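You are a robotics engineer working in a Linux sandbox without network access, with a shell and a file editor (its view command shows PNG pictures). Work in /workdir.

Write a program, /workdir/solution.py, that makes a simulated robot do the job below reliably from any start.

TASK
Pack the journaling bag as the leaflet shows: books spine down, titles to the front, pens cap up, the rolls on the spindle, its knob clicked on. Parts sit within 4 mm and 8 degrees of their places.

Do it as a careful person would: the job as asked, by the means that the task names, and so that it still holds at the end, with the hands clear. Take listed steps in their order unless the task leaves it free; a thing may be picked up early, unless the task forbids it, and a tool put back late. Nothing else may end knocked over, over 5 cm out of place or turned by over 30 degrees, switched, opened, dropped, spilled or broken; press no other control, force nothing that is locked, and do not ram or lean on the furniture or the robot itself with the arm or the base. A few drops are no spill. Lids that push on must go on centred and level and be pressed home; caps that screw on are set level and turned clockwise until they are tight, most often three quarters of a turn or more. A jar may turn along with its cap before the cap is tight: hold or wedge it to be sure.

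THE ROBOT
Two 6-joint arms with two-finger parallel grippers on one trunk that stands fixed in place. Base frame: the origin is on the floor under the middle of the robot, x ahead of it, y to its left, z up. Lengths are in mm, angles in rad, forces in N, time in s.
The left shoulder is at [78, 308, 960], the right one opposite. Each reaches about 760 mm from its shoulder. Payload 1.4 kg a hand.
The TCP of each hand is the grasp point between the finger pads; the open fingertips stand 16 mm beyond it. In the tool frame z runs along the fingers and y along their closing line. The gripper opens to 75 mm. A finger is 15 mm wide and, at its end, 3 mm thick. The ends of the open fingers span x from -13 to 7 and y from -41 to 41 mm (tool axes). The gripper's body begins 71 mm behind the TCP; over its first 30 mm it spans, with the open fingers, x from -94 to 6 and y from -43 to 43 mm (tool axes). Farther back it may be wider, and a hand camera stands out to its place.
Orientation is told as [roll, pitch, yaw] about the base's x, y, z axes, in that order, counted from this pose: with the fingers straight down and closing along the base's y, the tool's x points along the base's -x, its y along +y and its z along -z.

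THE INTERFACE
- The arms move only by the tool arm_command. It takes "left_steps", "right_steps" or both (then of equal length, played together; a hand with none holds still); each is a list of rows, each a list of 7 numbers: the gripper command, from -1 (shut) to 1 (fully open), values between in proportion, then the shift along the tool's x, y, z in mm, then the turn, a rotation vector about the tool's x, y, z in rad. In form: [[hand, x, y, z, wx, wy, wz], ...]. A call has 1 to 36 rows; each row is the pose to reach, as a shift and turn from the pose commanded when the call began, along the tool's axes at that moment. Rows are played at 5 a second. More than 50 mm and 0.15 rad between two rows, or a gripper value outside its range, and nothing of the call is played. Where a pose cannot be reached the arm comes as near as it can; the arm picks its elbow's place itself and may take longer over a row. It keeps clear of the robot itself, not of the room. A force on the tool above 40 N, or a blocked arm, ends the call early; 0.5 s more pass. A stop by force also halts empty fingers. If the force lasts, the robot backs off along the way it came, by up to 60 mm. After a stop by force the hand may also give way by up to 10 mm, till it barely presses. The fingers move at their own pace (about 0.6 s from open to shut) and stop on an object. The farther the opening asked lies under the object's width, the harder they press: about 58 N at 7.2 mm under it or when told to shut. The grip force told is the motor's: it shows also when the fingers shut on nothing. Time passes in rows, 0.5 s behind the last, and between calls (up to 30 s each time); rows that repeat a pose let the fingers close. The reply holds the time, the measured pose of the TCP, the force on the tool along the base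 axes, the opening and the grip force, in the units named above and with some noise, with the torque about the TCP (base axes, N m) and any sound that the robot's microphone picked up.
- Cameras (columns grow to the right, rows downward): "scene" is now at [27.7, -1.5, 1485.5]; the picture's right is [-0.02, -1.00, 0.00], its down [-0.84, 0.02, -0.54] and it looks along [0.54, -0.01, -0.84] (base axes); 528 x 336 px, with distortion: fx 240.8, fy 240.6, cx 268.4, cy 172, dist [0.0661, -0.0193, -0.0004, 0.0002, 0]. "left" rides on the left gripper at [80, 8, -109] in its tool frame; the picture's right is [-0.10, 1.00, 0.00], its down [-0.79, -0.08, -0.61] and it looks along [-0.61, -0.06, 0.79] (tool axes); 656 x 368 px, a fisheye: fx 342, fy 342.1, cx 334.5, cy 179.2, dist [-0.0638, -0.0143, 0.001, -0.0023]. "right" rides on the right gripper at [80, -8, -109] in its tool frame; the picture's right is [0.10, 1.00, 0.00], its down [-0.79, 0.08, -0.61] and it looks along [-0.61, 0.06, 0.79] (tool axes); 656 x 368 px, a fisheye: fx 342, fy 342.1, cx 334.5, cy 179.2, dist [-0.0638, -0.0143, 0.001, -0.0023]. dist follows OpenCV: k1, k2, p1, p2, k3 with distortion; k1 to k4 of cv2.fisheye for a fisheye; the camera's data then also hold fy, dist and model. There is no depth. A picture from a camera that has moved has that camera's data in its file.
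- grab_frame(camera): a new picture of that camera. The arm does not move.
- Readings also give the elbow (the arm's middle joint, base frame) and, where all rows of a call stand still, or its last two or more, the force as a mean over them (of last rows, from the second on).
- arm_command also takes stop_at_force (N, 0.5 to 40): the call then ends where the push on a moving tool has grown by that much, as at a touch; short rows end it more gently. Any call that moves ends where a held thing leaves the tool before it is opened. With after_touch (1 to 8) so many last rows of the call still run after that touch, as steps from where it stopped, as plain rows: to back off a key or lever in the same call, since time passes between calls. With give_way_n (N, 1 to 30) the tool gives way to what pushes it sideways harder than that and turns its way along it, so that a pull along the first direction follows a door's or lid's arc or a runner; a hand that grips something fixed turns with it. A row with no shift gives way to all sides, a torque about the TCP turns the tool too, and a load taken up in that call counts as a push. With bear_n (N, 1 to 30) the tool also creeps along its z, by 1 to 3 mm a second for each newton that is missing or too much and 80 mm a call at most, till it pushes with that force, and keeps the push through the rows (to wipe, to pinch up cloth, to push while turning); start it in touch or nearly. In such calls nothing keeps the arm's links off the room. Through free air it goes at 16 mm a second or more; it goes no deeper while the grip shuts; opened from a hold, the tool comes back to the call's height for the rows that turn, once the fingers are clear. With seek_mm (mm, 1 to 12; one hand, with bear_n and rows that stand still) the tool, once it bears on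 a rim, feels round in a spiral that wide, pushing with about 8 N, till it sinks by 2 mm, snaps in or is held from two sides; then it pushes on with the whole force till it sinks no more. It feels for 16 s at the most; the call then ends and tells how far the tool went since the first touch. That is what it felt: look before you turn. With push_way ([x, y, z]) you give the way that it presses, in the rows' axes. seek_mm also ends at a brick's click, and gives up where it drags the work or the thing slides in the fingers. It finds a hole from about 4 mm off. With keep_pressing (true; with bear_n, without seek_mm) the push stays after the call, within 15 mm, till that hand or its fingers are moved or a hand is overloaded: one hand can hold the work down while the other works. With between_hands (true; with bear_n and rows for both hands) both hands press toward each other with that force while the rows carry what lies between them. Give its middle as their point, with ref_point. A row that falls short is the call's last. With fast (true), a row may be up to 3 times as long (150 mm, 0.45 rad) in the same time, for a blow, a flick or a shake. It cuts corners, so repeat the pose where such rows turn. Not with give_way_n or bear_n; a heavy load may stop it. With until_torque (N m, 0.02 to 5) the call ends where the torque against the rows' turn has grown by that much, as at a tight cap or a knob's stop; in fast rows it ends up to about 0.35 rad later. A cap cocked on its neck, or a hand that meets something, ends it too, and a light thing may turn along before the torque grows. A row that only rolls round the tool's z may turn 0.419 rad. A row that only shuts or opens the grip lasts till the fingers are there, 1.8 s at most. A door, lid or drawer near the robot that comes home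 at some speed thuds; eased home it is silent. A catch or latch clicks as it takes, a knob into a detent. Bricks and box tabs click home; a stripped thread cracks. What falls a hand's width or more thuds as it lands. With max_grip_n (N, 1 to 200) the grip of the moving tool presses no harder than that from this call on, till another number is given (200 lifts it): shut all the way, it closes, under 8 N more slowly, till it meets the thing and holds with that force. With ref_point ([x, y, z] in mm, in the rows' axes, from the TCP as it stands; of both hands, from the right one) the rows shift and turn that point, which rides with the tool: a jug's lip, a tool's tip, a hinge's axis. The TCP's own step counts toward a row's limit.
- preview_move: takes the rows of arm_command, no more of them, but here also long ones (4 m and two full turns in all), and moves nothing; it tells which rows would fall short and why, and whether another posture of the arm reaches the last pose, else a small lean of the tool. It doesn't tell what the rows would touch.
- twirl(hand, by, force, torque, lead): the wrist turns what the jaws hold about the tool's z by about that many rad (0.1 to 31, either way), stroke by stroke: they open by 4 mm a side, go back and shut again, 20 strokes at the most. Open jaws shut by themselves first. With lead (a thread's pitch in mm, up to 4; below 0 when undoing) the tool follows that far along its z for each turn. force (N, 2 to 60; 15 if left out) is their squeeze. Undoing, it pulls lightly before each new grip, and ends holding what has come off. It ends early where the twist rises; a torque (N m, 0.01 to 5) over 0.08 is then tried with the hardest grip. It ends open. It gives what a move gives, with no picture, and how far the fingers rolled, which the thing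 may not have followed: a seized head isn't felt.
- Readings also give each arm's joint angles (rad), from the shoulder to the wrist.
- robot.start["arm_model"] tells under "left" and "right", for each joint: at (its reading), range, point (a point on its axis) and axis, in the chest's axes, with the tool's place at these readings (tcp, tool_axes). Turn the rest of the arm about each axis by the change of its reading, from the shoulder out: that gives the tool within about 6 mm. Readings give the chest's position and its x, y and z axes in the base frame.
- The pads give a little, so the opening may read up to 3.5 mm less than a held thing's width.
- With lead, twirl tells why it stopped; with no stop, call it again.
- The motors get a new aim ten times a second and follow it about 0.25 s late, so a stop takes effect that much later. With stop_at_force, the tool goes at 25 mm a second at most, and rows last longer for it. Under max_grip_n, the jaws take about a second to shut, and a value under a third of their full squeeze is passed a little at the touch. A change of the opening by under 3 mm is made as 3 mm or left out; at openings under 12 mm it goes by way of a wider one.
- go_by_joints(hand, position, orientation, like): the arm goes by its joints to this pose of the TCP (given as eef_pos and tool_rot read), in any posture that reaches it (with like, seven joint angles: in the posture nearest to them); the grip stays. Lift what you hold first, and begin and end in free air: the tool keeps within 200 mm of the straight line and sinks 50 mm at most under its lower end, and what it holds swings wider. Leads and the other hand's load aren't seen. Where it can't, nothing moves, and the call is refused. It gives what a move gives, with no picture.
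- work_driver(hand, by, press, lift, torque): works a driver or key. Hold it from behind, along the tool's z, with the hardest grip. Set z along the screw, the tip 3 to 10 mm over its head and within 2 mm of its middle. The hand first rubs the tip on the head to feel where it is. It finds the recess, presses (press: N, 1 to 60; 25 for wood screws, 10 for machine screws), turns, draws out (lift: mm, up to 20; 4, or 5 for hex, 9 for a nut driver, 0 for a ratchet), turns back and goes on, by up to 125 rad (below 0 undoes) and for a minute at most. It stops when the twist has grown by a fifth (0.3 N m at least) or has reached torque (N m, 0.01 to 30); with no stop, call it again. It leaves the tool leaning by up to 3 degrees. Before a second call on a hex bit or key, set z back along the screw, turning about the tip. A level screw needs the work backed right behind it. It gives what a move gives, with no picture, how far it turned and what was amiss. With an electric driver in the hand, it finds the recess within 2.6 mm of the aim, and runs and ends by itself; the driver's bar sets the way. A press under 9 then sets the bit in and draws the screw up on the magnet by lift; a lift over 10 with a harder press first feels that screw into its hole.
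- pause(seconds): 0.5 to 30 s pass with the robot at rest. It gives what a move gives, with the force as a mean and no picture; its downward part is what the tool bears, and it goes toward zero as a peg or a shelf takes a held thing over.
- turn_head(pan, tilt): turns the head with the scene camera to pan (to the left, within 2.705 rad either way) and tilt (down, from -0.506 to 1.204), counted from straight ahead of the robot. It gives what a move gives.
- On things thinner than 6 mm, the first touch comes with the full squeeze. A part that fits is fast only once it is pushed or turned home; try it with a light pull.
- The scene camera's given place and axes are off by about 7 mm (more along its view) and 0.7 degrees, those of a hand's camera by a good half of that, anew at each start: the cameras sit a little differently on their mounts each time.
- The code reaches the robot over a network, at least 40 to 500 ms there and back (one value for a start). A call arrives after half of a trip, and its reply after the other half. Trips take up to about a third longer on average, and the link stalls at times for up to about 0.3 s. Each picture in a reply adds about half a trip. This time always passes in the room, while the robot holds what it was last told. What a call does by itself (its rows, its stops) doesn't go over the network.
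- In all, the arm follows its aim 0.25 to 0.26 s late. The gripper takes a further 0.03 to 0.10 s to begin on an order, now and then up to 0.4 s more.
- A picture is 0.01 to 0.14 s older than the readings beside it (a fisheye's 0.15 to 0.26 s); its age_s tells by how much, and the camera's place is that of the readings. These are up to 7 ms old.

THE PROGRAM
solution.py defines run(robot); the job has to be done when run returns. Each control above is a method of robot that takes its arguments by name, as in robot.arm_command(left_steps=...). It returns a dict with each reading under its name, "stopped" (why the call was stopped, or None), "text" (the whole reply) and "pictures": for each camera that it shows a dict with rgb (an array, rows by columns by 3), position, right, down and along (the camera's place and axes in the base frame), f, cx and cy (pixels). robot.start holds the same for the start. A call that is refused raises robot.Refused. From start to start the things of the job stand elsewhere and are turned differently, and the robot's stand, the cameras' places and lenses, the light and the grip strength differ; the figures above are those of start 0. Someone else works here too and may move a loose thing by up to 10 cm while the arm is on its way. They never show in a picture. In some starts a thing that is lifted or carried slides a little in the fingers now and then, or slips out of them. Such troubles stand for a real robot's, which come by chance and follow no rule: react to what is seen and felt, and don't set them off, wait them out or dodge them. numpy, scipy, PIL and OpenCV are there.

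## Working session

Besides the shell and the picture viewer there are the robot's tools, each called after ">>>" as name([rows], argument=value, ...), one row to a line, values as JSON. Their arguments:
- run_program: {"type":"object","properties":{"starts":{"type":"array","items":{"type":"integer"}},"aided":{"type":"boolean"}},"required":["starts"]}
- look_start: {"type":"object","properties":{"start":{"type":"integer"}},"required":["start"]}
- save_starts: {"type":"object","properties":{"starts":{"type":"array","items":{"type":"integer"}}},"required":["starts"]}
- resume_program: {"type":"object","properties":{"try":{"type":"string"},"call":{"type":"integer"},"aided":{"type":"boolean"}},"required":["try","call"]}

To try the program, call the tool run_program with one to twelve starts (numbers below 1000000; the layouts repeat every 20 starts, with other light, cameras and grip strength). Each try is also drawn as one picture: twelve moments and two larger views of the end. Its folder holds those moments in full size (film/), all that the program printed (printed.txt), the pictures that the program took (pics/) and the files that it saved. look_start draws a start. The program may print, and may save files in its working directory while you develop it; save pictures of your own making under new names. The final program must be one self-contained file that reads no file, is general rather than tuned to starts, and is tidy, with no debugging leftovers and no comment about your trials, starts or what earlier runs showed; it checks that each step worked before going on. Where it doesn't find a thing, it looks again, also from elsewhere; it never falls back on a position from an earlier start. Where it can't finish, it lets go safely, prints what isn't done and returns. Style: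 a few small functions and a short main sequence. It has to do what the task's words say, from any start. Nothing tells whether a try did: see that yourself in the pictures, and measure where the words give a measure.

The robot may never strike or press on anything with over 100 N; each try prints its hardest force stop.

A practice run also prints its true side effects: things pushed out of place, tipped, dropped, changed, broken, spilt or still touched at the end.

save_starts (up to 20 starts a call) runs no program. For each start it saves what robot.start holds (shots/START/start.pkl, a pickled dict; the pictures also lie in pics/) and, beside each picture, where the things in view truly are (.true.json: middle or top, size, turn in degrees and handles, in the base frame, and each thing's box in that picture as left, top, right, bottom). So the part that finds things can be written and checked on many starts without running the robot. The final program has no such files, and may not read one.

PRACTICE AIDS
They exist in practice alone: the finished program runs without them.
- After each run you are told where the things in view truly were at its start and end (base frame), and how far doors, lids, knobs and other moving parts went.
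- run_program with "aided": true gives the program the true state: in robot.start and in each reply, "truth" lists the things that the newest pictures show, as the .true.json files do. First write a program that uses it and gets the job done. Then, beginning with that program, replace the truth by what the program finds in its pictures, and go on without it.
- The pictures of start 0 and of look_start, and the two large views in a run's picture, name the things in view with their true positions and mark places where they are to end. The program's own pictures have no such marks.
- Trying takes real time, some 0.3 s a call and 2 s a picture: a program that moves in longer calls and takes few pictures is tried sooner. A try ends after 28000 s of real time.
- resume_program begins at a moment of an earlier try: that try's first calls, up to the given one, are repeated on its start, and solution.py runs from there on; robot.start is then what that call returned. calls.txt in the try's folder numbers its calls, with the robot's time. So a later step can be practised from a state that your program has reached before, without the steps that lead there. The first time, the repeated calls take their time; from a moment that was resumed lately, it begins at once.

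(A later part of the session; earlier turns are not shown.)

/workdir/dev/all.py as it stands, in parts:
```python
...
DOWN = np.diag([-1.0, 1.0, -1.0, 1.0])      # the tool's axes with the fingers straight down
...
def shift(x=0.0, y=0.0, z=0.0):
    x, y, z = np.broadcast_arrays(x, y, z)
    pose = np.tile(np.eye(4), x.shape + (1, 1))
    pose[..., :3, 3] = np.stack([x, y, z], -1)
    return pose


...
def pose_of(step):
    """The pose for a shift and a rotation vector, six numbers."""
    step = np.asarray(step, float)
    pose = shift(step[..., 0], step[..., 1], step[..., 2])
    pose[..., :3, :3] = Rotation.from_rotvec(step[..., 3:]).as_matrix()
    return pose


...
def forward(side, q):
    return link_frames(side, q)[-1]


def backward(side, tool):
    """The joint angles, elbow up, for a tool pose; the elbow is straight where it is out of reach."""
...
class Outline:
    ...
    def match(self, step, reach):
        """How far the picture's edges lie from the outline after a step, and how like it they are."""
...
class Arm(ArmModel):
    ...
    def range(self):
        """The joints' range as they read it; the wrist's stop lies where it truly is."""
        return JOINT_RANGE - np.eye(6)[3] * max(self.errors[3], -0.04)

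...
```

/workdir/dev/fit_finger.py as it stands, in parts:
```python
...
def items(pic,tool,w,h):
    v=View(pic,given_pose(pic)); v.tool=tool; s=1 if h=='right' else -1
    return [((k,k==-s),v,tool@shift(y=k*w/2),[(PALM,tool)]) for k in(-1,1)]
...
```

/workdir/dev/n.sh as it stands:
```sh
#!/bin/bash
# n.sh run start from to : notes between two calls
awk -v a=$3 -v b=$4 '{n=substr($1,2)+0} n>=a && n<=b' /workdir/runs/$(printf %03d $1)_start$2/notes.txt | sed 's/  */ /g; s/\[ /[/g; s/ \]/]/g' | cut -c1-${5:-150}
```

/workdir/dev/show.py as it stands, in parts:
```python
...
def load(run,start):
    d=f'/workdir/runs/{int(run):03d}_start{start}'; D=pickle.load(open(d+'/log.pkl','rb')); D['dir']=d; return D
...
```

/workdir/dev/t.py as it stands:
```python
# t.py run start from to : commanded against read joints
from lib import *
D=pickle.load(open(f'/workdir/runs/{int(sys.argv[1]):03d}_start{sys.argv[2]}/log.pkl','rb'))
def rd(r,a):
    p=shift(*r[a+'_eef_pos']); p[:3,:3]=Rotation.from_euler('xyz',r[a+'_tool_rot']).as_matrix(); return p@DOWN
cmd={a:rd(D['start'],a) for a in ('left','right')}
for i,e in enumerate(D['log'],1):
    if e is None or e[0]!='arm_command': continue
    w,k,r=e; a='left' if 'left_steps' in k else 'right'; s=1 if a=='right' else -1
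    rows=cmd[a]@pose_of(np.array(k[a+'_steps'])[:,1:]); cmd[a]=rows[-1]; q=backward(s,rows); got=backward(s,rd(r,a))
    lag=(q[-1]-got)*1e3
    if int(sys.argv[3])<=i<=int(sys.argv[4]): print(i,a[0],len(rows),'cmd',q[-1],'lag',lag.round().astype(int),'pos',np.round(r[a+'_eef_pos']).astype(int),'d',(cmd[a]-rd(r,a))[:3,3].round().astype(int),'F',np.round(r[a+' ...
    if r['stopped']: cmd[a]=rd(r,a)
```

```bash
cd /workdir/dev; export OMP_NUM_THREADS=1 OPENBLAS_NUM_THREADS=1; python t.py 16 37 176 232 | cut -c1-150; python t.py 16 38 132 144 | cut -c1-150
```

```text
176 l 3 cmd [ 0.67  0.77  1.11  1.13  1.53 -1.07] lag [-6  7 -5 -1  5 -7] pos [441  32 893] d [ 3  2 -2] F [ 0 -1  1]
177 l 8 cmd [ 0.67  0.78  0.88  1.35  1.53 -1.07] lag [ -7  20 -27  17   0 -10] pos [441  33 948] d [ 3  2 -2] F [-3  2 -1]
179 l 12 cmd [ 0.04  0.41  1.5   1.06  1.37 -1.28] lag [ -2 -19  16 -11  -5  -3] pos [467 292 928] d [-1  0  3] F [ 0  0 -1]
181 l 7 cmd [ 0.05  0.49  1.65  0.87  1.36 -1.26] lag [-1 16  5 -7 -5  3] pos [462 287 875] d [-2  0 -7] F [0 0 1]
183 l 3 cmd [ 0.05  0.49  1.65  0.87  1.36 -1.26] lag [-1 15  4 -6 -4  6] pos [462 287 874] d [-1  0 -7] F [-1  1  2]
184 l 7 cmd [ 0.05  0.42  1.53  1.02  1.36 -1.26] lag [ -1 -23 -19   7  -5   3] pos [460 288 907] d [ 5 -1 14] F [ 1  1 -3]
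186 l 15 cmd [ 0.61  0.62  0.86  1.35  1.39 -1.12] lag [ 3  1 -7 -9  2  4] pos [ 448   41 1016] d [ 2 -3  2] F [-2  1 -2]
188 l 15 cmd [ 0.61  0.77  0.93  1.24  1.39 -1.13] lag [ 2 -7  5 -8  3  0] pos [462  30 931] d [ 1 -1  2] F [ 3 -1 -1]
190 l 8 cmd [ 0.61  0.73  1.    1.18  1.39 -1.12] lag [  0 -27  -4  -6  -1   1] pos [460  31 919] d [ 2 -2 14] F [ 3 -2 -1]
192 l 5 cmd [ 0.61  0.74  1.03  1.15  1.39 -1.12] lag [ -2 -21  -7  -8   0   2] pos [460  32 913] d [ 4 -1 12] F [-2  0 -3]
193 l 5 cmd [ 0.61  0.74  1.07  1.11  1.39 -1.12] lag [ -3 -21  12 -23  -2   0] pos [461  32 908] d [ 4 -1  7] F [ 1  0 -2]
194 l 6 cmd [ 0.6   0.75  1.11  1.06  1.39 -1.12] lag [ -3 -11 -14  -2   0   1] pos [460  33 890] d [ 5 -2  9] F [-1  0 -2]
195 l 3 cmd [ 0.6   0.75  1.11  1.06  1.39 -1.12] lag [ -3 -12 -10   0   0   0] pos [461  32 891] d [ 4 -1  9] F [ 0 -1 -1]
196 l 8 cmd [ 0.6   0.78  0.88  1.28  1.39 -1.12] lag [ -5  23 -22  11   0  -2] pos [462  32 949] d [ 3  1 -5] F [-2  2 -2]
198 l 20 cmd [-0.41  0.57  1.74  0.56  1.45 -0.77] lag [-11  -8  -4  -1   3   5] pos [442 472 816] d [0 6 4] F [ 2  0 -1]
200 l 7 cmd [-0.42  0.68  1.79  0.42  1.45 -0.76] lag [-3 15  4 -4  3  6] pos [438 477 774] d [-4  0 -7] F [0 0 2]
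202 l 3 cmd [-0.42  0.68  1.79  0.42  1.45 -0.76] lag [-1 11  2  1  3  1] pos [437 478 771] d [-3  0 -5] F [-1 -1  2]
203 l 5 cmd [-0.42  0.62  1.75  0.49  1.45 -0.76] lag [ -2 -17  -7   4   2   0] pos [439 478 789] d [4 3 9] F [ 1  0 -1]
205 l 27 cmd [ 0.86  1.05  0.52  1.24  1.61 -0.08] lag [  1 -31  90 -48   4   5] pos [415 -97 916] d [-2  2 -8] F [1 0 1]
207 l 8 cmd [ 0.87  0.98  0.73  1.07  1.61 -0.08] lag [  5 -33  33 -29   4   7] pos [414 -98 887] d [ 0 -3  9] F [ 3 -2  0]
209 l 9 cmd [ 0.87  0.96  0.82  1.    1.6  -0.08] lag [  2 -17   1  -5  -1   0] pos [ 410 -100  871] d [ 0 -3  9] F [ 2 -1  0]
211 l 5 cmd [ 0.87  0.96  0.85  0.97  1.59 -0.08] lag [  2 -16  14 -15  -2   1] pos [ 410 -100  867] d [ 0 -2  5] F [ 2 -2  0]
212 l 8 cmd [ 0.87  1.    0.93  0.88  1.59 -0.08] lag [ 2 17 -2 -5 -1 -1] pos [ 408 -100  839] d [-1  0 -8] F [-2  3  0]
213 l 3 cmd [ 0.87  1.    0.93  0.88  1.59 -0.08] lag [ 1 13  4 -6  3  1] pos [ 408 -101  839] d [-1  1 -8] F [-2  2  0]
214 l 8 cmd [ 0.87  0.99  0.72  1.09  1.59 -0.08] lag [ -1  14 -15  14   0  -2] pos [ 409 -102  893] d [ 0  1 -3] F [-3  4 -1]
216 l 28 cmd [-0.51  0.25  2.34  0.63  1.56  0.45] lag [  2  17  12 -18  -2   6] pos [254 386 809] d [-2 -2 -6] F [0 0 1]
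218 l 6 cmd [-0.49  0.38  2.38  0.45  1.58  0.46] lag [ 3 10  9 -7  8  6] pos [258 384 766] d [-4 -1 -3] F [-1  0  0]
220 l 3 cmd [-0.49  0.38  2.38  0.45  1.58  0.46] lag [ 2  8  7 -8  6  7] pos [257 383 765] d [-2 -1 -3] F [-2  0  1]
221 l 5 cmd [-0.49  0.3   2.34  0.53  1.58  0.46] lag [  2  -7 -10   8   5   5] pos [261 385 783] d [3 2 3] F [ 0  0 -1]
223 l 23 cmd [ 0.34  0.54  1.44  0.99  1.7  -0.8 ] lag [ 5 11 -4  1  7 -5] pos [468 210 911] d [ 0 -1 -3] F [-2  1  1]
224 l 23 cmd [ 0.99  0.98  0.73  1.32  1.75 -1.81] lag [-2 15 10 -7 -5 -3] pos [ 409 -102  917] d [  0   1 -11] F [ 1 -1  0]
226 l 8 cmd [ 0.99  1.03  0.76  1.27  1.76 -1.81] lag [-5  8  8 -8 -2 -3] pos [ 411 -102  882] d [ 1  2 -6] F [-4  5 -1]
228 l 8 cmd [ 0.98  0.99  0.82  1.21  1.75 -1.81] lag [ -3  -9 -12   4  -1  -4] pos [ 412 -101  871] d [ 2 -2  8] F [-1  0 -1]
230 l 5 cmd [ 0.98  1.    0.84  1.19  1.75 -1.81] lag [-5  4 -6  0 -6 -6] pos [ 412 -102  869] d [ 2  0 -1] F [ 0 -1  0]
231 l 5 cmd [ 0.98  1.01  0.88  1.15  1.75 -1.81] lag [-3 16 -3 -2 -2 -5] pos [ 413 -102  859] d [ 1  1 -7] F [1 0 1]
232 l 5 cmd [ 0.98  1.03  0.91  1.1   1.75 -1.81] lag [ -3  19  19 -25  -2  -6] pos [ 413 -102  849] d [  0   2 -14] F [0 0 4]
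132 l 13 cmd [0.35 0.94 0.64 1.35 1.26 1.96] lag [ -2  12 -33 -10 -19   3] pos [533  37 958] d [ 6 -4  6] F [ 1  1 -1]
134 l 11 cmd [0.38 0.85 0.95 1.07 1.31 1.98] lag [  4 -30  -7 -22 -14   6] pos [533  31 903] d [ 5 -7 21] F [ 3 -1 -2]
136 l 10 cmd [0.38 0.86 1.   1.01 1.3  1.98] lag [  4 -13  11 -38 -28   6] pos [537  28 902] d [ 3 -8  8] F [2 0 1]
137 l 19 cmd [0.35 1.16 0.46 1.41 1.26 1.95] lag [ -3  31 -72  31 -35  -4] pos [546  33 894] d [ 2 -5  6] F [-3  0 -2]
138 l 4 cmd [0.35 1.17 0.44 1.39 1.26 1.96] lag [ -4  -5 -20 -18 -33   4] pos [548  32 885] d [ 6 -5 12] F [-1  0 -3]
139 l 7 cmd [0.35 1.15 0.52 1.33 1.27 1.96] lag [ -1 -28  11 -32 -22   4] pos [548  31 870] d [ 6 -5 15] F [-2  0 -3]
140 l 3 cmd [0.35 1.15 0.52 1.33 1.27 1.96] lag [  0 -29  19 -21 -15   5] pos [552  29 873] d [ 2 -3 12] F [ 3 -2 -1]
141 l 8 cmd [0.34 1.07 0.49 1.38 1.26 1.96] lag [ -5 -11   9  -8 -12  -2] pos [552  27 933] d [1 1 5] F [ 2 -1  1]
142 l 10 cmd [0.34 0.9  0.56 1.32 1.23 1.96] lag [ -3 -16  -1  -6 -10  -1] pos [ 553   26 1002] d [ 1  0 10] F [ 2 -1  1]
143 l 31 cmd [-0.38  0.58  1.83  0.51  0.76 -1.3 ] lag [ -3 -13   7  -8 -11  -5] pos [474 368 819] d [1 0 5] F [1 0 0]
144 l 10 cmd [-0.38  0.45  1.7   0.72  0.75 -1.3 ] lag [ -1 -14 -13   7  -9   2] pos [481 370 889] d [ 3  0 10] F [0 0 0]
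```

```bash
cd /workdir/dev; export OMP_NUM_THREADS=1 OPENBLAS_NUM_THREADS=1; cat > k1.py <<'E'
from lib import *
def rd(r,a):
    p=shift(*r[a+'_eef_pos']); p[:3,:3]=Rotation.from_euler('xyz',r[a+'_tool_rot']).as_matrix(); return p@DOWN
L=[];T=[]
for st in (36,37,38,43,40):
    D=pickle.load(open(f'/workdir/runs/016_start{st}/log.pkl','rb'))
    cmd={a:rd(D['start'],a) for a in ('left','right')}
    for i,e in enumerate(D['log'],1):
        if e is None or e[0]!='arm_command': continue
        w,k,r=e; a='left' if 'left_steps' in k else 'right'; s=1 if a=='right' else -1
        rows=cmd[a]@pose_of(np.array(k[a+'_steps'])[:,1:]); cmd[a]=rows[-1]; q=backward(s,rows[-1]); got=backward(s,rd(r,a))
        if r['stopped']: cmd[a]=rd(r,a); continue
        if q[2]<0.95: continue
        p=forward(s,got); J=np.array([np.r_[(forward(s,got+1e-5*d)-p)[:3,3]/1e3,Rotation.from_matrix(forward(s,got+1e-5*d)[:3,:3]@p[:3,:3].T).as_rotvec()]/1e-5 for d in np.eye(6)])
        L.append(q-got); T.append(J@np.r_[r[a+'_force'],r[a+'_wrist_torque']])
L=np.array(L);T=np.array(T)
for j in range(6):
    c=np.corrcoef(L[:,j],T[:,j])[0,1]; k=np.polyfit(L[:,j],T[:,j],1); print(j,len(L),round(c,2),k, -np.std(T[:,j])/np.std(L[:,j]), np.percentile(L[:,j]*1e3,[1,10,50,90,99]))
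E
python k1.py
```

```text
0 589 -0.59 [-39.53  -0.01] -67.4671454714244 [-12.21  -6.06  -1.2    5.44  10.25]
1 589 -0.57 [-27.19  -0.09] -47.443331705239466 [-30.03 -20.74   6.22  17.92  37.83]
2 589 -0.66 [-37.48  -0.02] -56.421871327508164 [-21.36 -12.66   3.94  14.7   27.74]
3 589 -0.06 [-1.74 -0.04] -27.86965519885653 [-36.68 -15.5   -3.4    7.78  15.32]
4 589 -0.39 [-4.78  0.  ] -12.316682051064221 [-21.72 -10.32  -0.66  11.31  17.88]
5 589 -0.34 [-3.58 -0.  ] -10.53607068868817 [-12.61  -8.19  -0.26   8.31  13.17]
```

```bash
cd /workdir/dev; export OMP_NUM_THREADS=1 OPENBLAS_NUM_THREADS=1; python - <<'E'
import pickle,glob,collections,re
D=pickle.load(open('/workdir/runs/016_start37/log.pkl','rb'))
print(D['log'][204][2]['text'][650:]); print([k for k in D['log'][204][2]])
c=collections.Counter()
for f in glob.glob('/workdir/runs/01[456]_*/log.pkl'):
    try: D=pickle.load(open(f,'rb'))
    except Exception as e: continue
    for e in D['log']:
        if e:
            for l in e[2]['text'].split('\n'): c[re.sub(r'-?\d+(\.\d+)?','#',l)[:150]]+=1
    del D
for k,v in c.most_common(): 
    if not re.match(r'(left|right)_',k): print(v,k)
E
grep -l go_by_joints ../runs/*/calls.txt
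```

```text
z of: [1.92, -2.094]
chest position: [0.1, -0.1, 959.9]
chest axes: [[1.0, 0.0, 0.0], [0.0, 1.0, 0.0], [0.0, 0.0, 1.0]]
head pan, tilt: [0.0, 0.998]
['stopped', 'text', 'time_s', 'left_eef_pos', 'left_tool_rot', 'left_force', 'left_wrist_torque', 'left_gripper_width', 'left_finger_force', 'left_joint angles', 'left_elbow', 'right_eef_pos', 'right_tool_rot', 'right_force', 'right_wrist_torque', 'right_gripper_width', 'right_finger_force', 'right_joint angles', 'right_elbow', "left joints allow a turn about the tool's z of", 'chest position', 'chest axes', 'head pan, tilt', 'pictures']
2883 time_s: #
2883 chest position: [#, #, #]
2883 chest axes: [[#, #, #], [#, #, #], [#, #, #]]
2883 head pan, tilt: [#, #]
1447 right joints allow a turn about the tool's z of: [#, #]
1413 left joints allow a turn about the tool's z of: [#, #]
1333 taken
16 stops so far: #
11 the right tool went since the first touch: [#, #, #]
3 stopped in row # (right hand): it sank and bears again, or is held from two sides; the commanded pose is now the measured one
2 the left tool went since the first touch: [#, #, #]
2 heard: thud
1 stopped in row # (left hand): it sank and bears again, or is held from two sides; the commanded pose is now the measured one
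1 stopped in row # (left hand): the held thing left the tool; the commanded pose is now the measured one
1 the left wrist leant on something, up to # N
1 stopped in row # (left hand): the arm was blocked; the commanded pose is now the measured one
1 stopped in row # (right hand): the held thing left the tool; the commanded pose is now the measured one
```

```bash
cd /workdir/dev; export OMP_NUM_THREADS=1 OPENBLAS_NUM_THREADS=1; python - <<'E'
import pickle,glob,collections,re
for f in glob.glob('/workdir/runs/01[456]_*/log.pkl'):
    D=pickle.load(open(f,'rb'))
    for i,e in enumerate(D['log'],1):
        if e and ('left the tool' in e[2]['text'] or 'leant' in e[2]['text']):
            print(f,i,[l for l in e[2]['text'].split('\n') if 'left the' in l or 'leant' in l])
            for j in range(i-4,i+1):
                w,k,r=D['log'][j-1]
                if w=='arm_command':
                    a='left' if 'left_steps' in k else 'right'; print('   ',j,a,len(k[a+'_steps']),r[a+'_eef_pos'],r[a+'_gripper_width'],{x:y for x,y in k.items() if 'steps' not in x})
    del D
E
```

```text
/workdir/runs/014_start23/log.pkl 68 ['stopped in row 6 (left hand): the held thing left the tool; the commanded pose is now the measured one']
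    65 left 7 [403.4, 268.0, 847.0] 28.3 {}
    67 left 3 [403.8, 268.0, 846.6] 11.6 {}
    68 left 7 [403.5, 269.1, 878.8] 0.0 {}
/workdir/runs/016_start38/log.pkl 212 ['the left wrist leant on something, up to 6 N']
    209 left 33 [520.1, 535.1, 1001.3] 57.2 {}
    210 left 32 [605.3, 382.4, 865.7] 57.2 {}
    212 left 19 [543.8, 452.9, 840.1] 57.2 {}
/workdir/runs/016_start40/log.pkl 97 ['stopped in row 5 (right hand): the held thing left the tool; the commanded pose is now the measured one']
    94 right 7 [525.5, -99.9, 847.7] 26.2 {}
    96 right 3 [526.8, -99.9, 847.8] 9.1 {'max_grip_n': 200}
    97 right 8 [526.3, -100.0, 884.0] 0.0 {}
```

View /workdir/runs/016_start38/film.png

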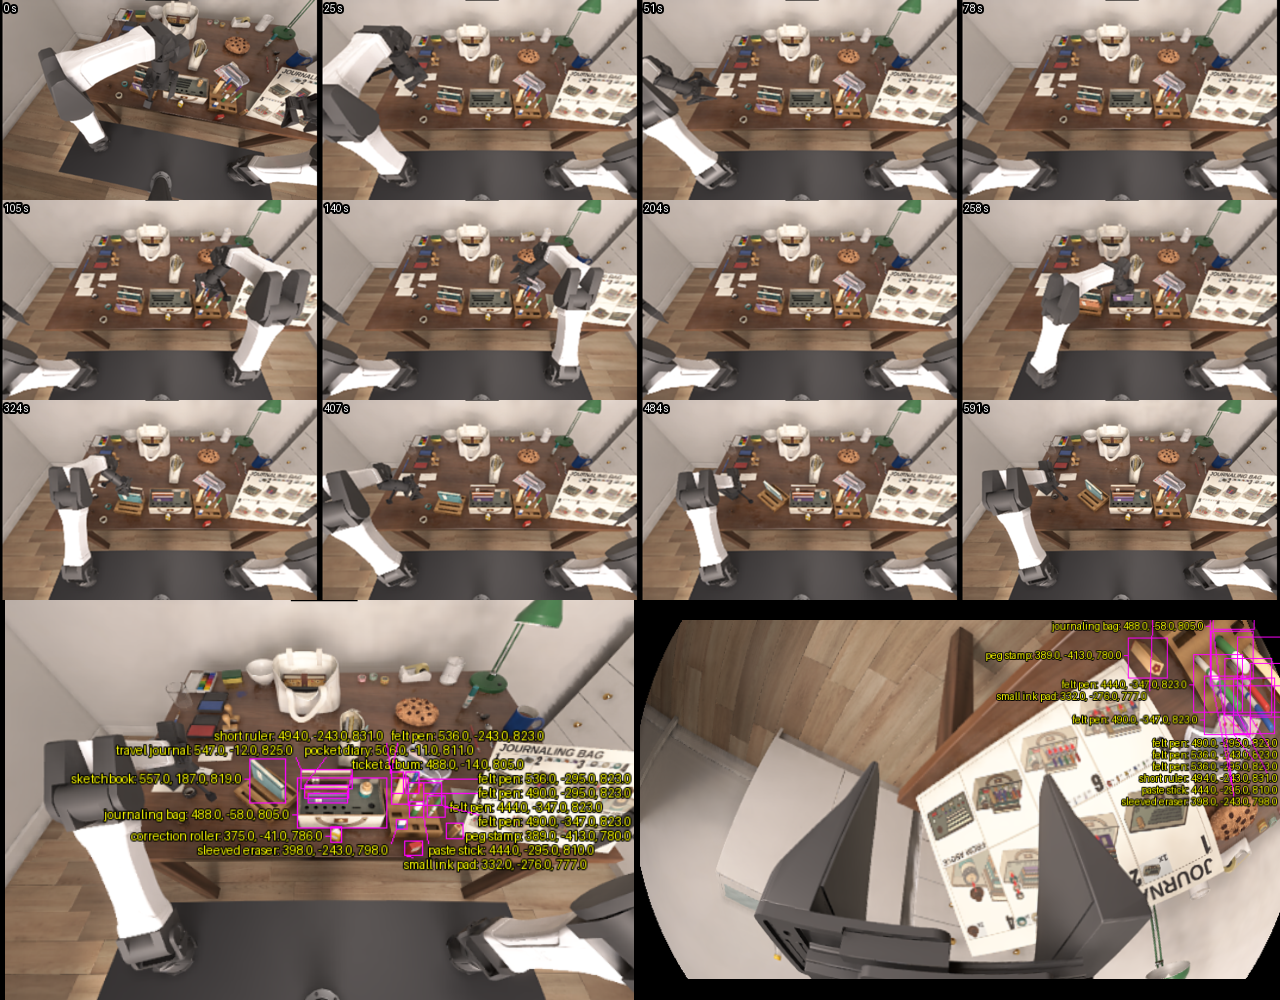

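```bash
cd /workdir/dev; export OMP_NUM_THREADS=1 OPENBLAS_NUM_THREADS=1; python t.py 16 38 182 216 | cut -c1-150; ./n.sh 16 38 181 216 130
```

```text
182 l 26 cmd [-0.21  0.8   1.5   0.31  2.18  0.81] lag [ -2 -10   6 -13  13   9] pos [554 472 808] d [2 3 5] F [3 0 0]
184 l 7 cmd [-0.21  0.91  1.54  0.19  2.18  0.82] lag [  0  17   7 -11   9   2] pos [553 473 766] d [-4  1 -9] F [ 0 -1  1]
186 l 8 cmd [-0.21  0.76  1.47  0.38  2.17  0.82] lag [  0 -15 -13  10   1   6] pos [554 472 824] d [ 4  1 11] F [ 0 -1 -1]
187 l 30 cmd [-0.01  0.73  1.04  1.23  1.94 -1.36] lag [  5 -11  -9   7  -3  -2] pos [526 408 948] d [ 1 -3  7] F [-1 -1 -1]
189 l 23 cmd [-0.48  0.85  0.91  1.3   1.47  0.28] lag [-3  7  4 -5 -8 12] pos [470 483 910] d [ 0  0 -4] F [-5 -2 -2]
190 l 22 cmd [-0.9   0.93  0.79  1.35  1.05  1.76] lag [ -5  13  -4  -1 -11   7] pos [467 619 947] d [ 0  2 -4] F [-1 -1  0]
192 l 30 cmd [-0.31  1.    0.63  1.37  1.99 -0.25] lag [ 6 11 -9  3 11 -2] pos [493 520 925] d [ 1 -1 -2] F [-7 -1 -2]
193 l 29 cmd [ 0.15  1.32  0.72  1.17  2.66 -1.85] lag [ -1  47  48 -34 -14  -7] pos [612 383 889] d [ -8   1 -38] F [-1 -1  7]
194 l 11 cmd [ 0.15  1.26  0.48  1.42  2.67 -1.83] lag [ -3  29 -63  44   2   6] pos [611 384 947] d [0 1 1] F [-2  1  0]
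195 l 14 cmd [-0.02  0.72  1.07  1.22  1.93 -1.35] lag [ -6 -21  14 -11  -9   5] pos [525 406 944] d [-1  1  5] F [2 0 0]
197 l 8 cmd [-0.47  0.59  1.17  1.13  1.5  -1.57] lag [ -3 -19  15 -13 -12  -2] pos [473 544 954] d [0 0 4] F [1 0 0]
199 l 31 cmd [-0.2   0.83  1.49  0.34  2.19  0.86] lag [  6  14  14 -11  13  11] pos [554 471 806] d [-4 -2 -9] F [0 0 1]
201 l 6 cmd [-0.19  0.92  1.52  0.23  2.2   0.86] lag [ 5 17  1 -4 14  5] pos [551 468 763] d [-3 -1 -8] F [0 1 1]
203 l 9 cmd [-0.19  0.76  1.46  0.41  2.19  0.87] lag [  4 -16  -9   6   4   8] pos [552 468 824] d [ 5 -1 10] F [0 1 0]
204 l 30 cmd [-0.01  0.72  1.04  1.24  1.94 -1.36] lag [  7 -10 -14  10  -4  -5] pos [524 408 948] d [ 2 -4  8] F [-1  0 -1]
206 l 23 cmd [-0.48  0.85  0.91  1.3   1.47  0.28] lag [ -6   4   5  -5 -10   1] pos [471 480 910] d [-1  1 -3] F [-4 -3 -1]
207 l 22 cmd [-0.9   0.93  0.79  1.35  1.04  1.76] lag [ -3   8  -2   1 -13   6] pos [467 620 946] d [ 0  1 -2] F [-1 -2  0]
209 l 33 cmd [-0.31  0.86  0.61  1.25  2.01 -0.3 ] lag [ 4  1  7 -6 10 -4] pos [ 520  535 1001] d [ 1  0 -2] F [4 2 1]
210 l 32 cmd [ 0.16  1.32  0.73  1.17  2.65 -1.85] lag [ -2  27  -8  -1 -12  -6] pos [605 382 866] d [ -1   1 -14] F [ 0  0 -1]
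212 l 19 cmd [-0.04  0.98  1.16  0.71  2.36 -0.51] lag [ -2 -15   3  -8 -10   8] pos [544 453 840] d [2 0 5] F [ 5 -1 -1]
213 l 19 cmd [-0.22  0.79  1.59  0.19  2.1   0.69] lag [-1 18 -1 -4 -4  5] pos [553 470 803] d [-1 -1 -8] F [-1 -1  2]
215 l 6 cmd [-0.22  0.88  1.61  0.08  2.11  0.69] lag [  0  20  -2 -15  10   4] pos [549 472 764] d [-1  1 -7] F [-2  0  2]
[181] look l bag:0.49/1048/0.3 block:0.49/227/0.9 cream :0.53/274/0.9
[181] PACKED cream roll [0.4 0.7 0.2] [0.3 -0.1]
[181] ===== black roll
[181] PLAN black roll left 2.2 w41 [-2.8 -4.9 16.7] [0.4 0.6 -0.7] bag [85. 32.]
[183] look l black :0.55/578/1.0
[185] look l black :0.30/503/0.8
[185] MISHAP the black roll is not where it was
[186] slide 60 [0.9 0.3 59.] [0.2 -0.6 -1.]
[188] look l rack:0.07>0.10/377/6.6
[191] look l rack:0.04>0.06/89/7.9
[193] MISHAP the left arm is held up
[194] slide 60 [-0.6 0.3 58.6] [-2. 0.9 0.]
[196] look l rack:0.08>0.08/401/10.4
[198] look l rack:0.10>0.12/203/5.5
[198] appraise 2 22 0.56 [550.5 479.]
[198] found black roll [550.5 479.] -21.0
[198] PLAN black roll left 2.2 w41 [-0. -5.7 16.7] [0. 0.7 -0.7] bag [85. 32.]
[200] look l black :0.54/575/1.3
[202] look l black :0.30/485/0.6
[202] MISHAP the black roll is not where it was
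[203] slide 60 [0.7 -0.1 60.1] [-0.5 1.1 -0.3]
[205] look l rack:0.07>0.09/372/11.1
[208] look l rack:0.03>0.06/86/6.9
[211] look l 
[211] appraise 3 22 0.61 [550.5 479.1]
[211] found black roll [550.5 479.1] 1.0
[211] PLAN black roll left 2.2 w41 [-2.8 -4.9 16.7] [0.4 0.6 -0.7] bag [85. 32.]
[214] look l black :0.56/575/1.2
[216] look l black :0.28/489/1.2
[216] MISHAP the black roll is not where it was
```

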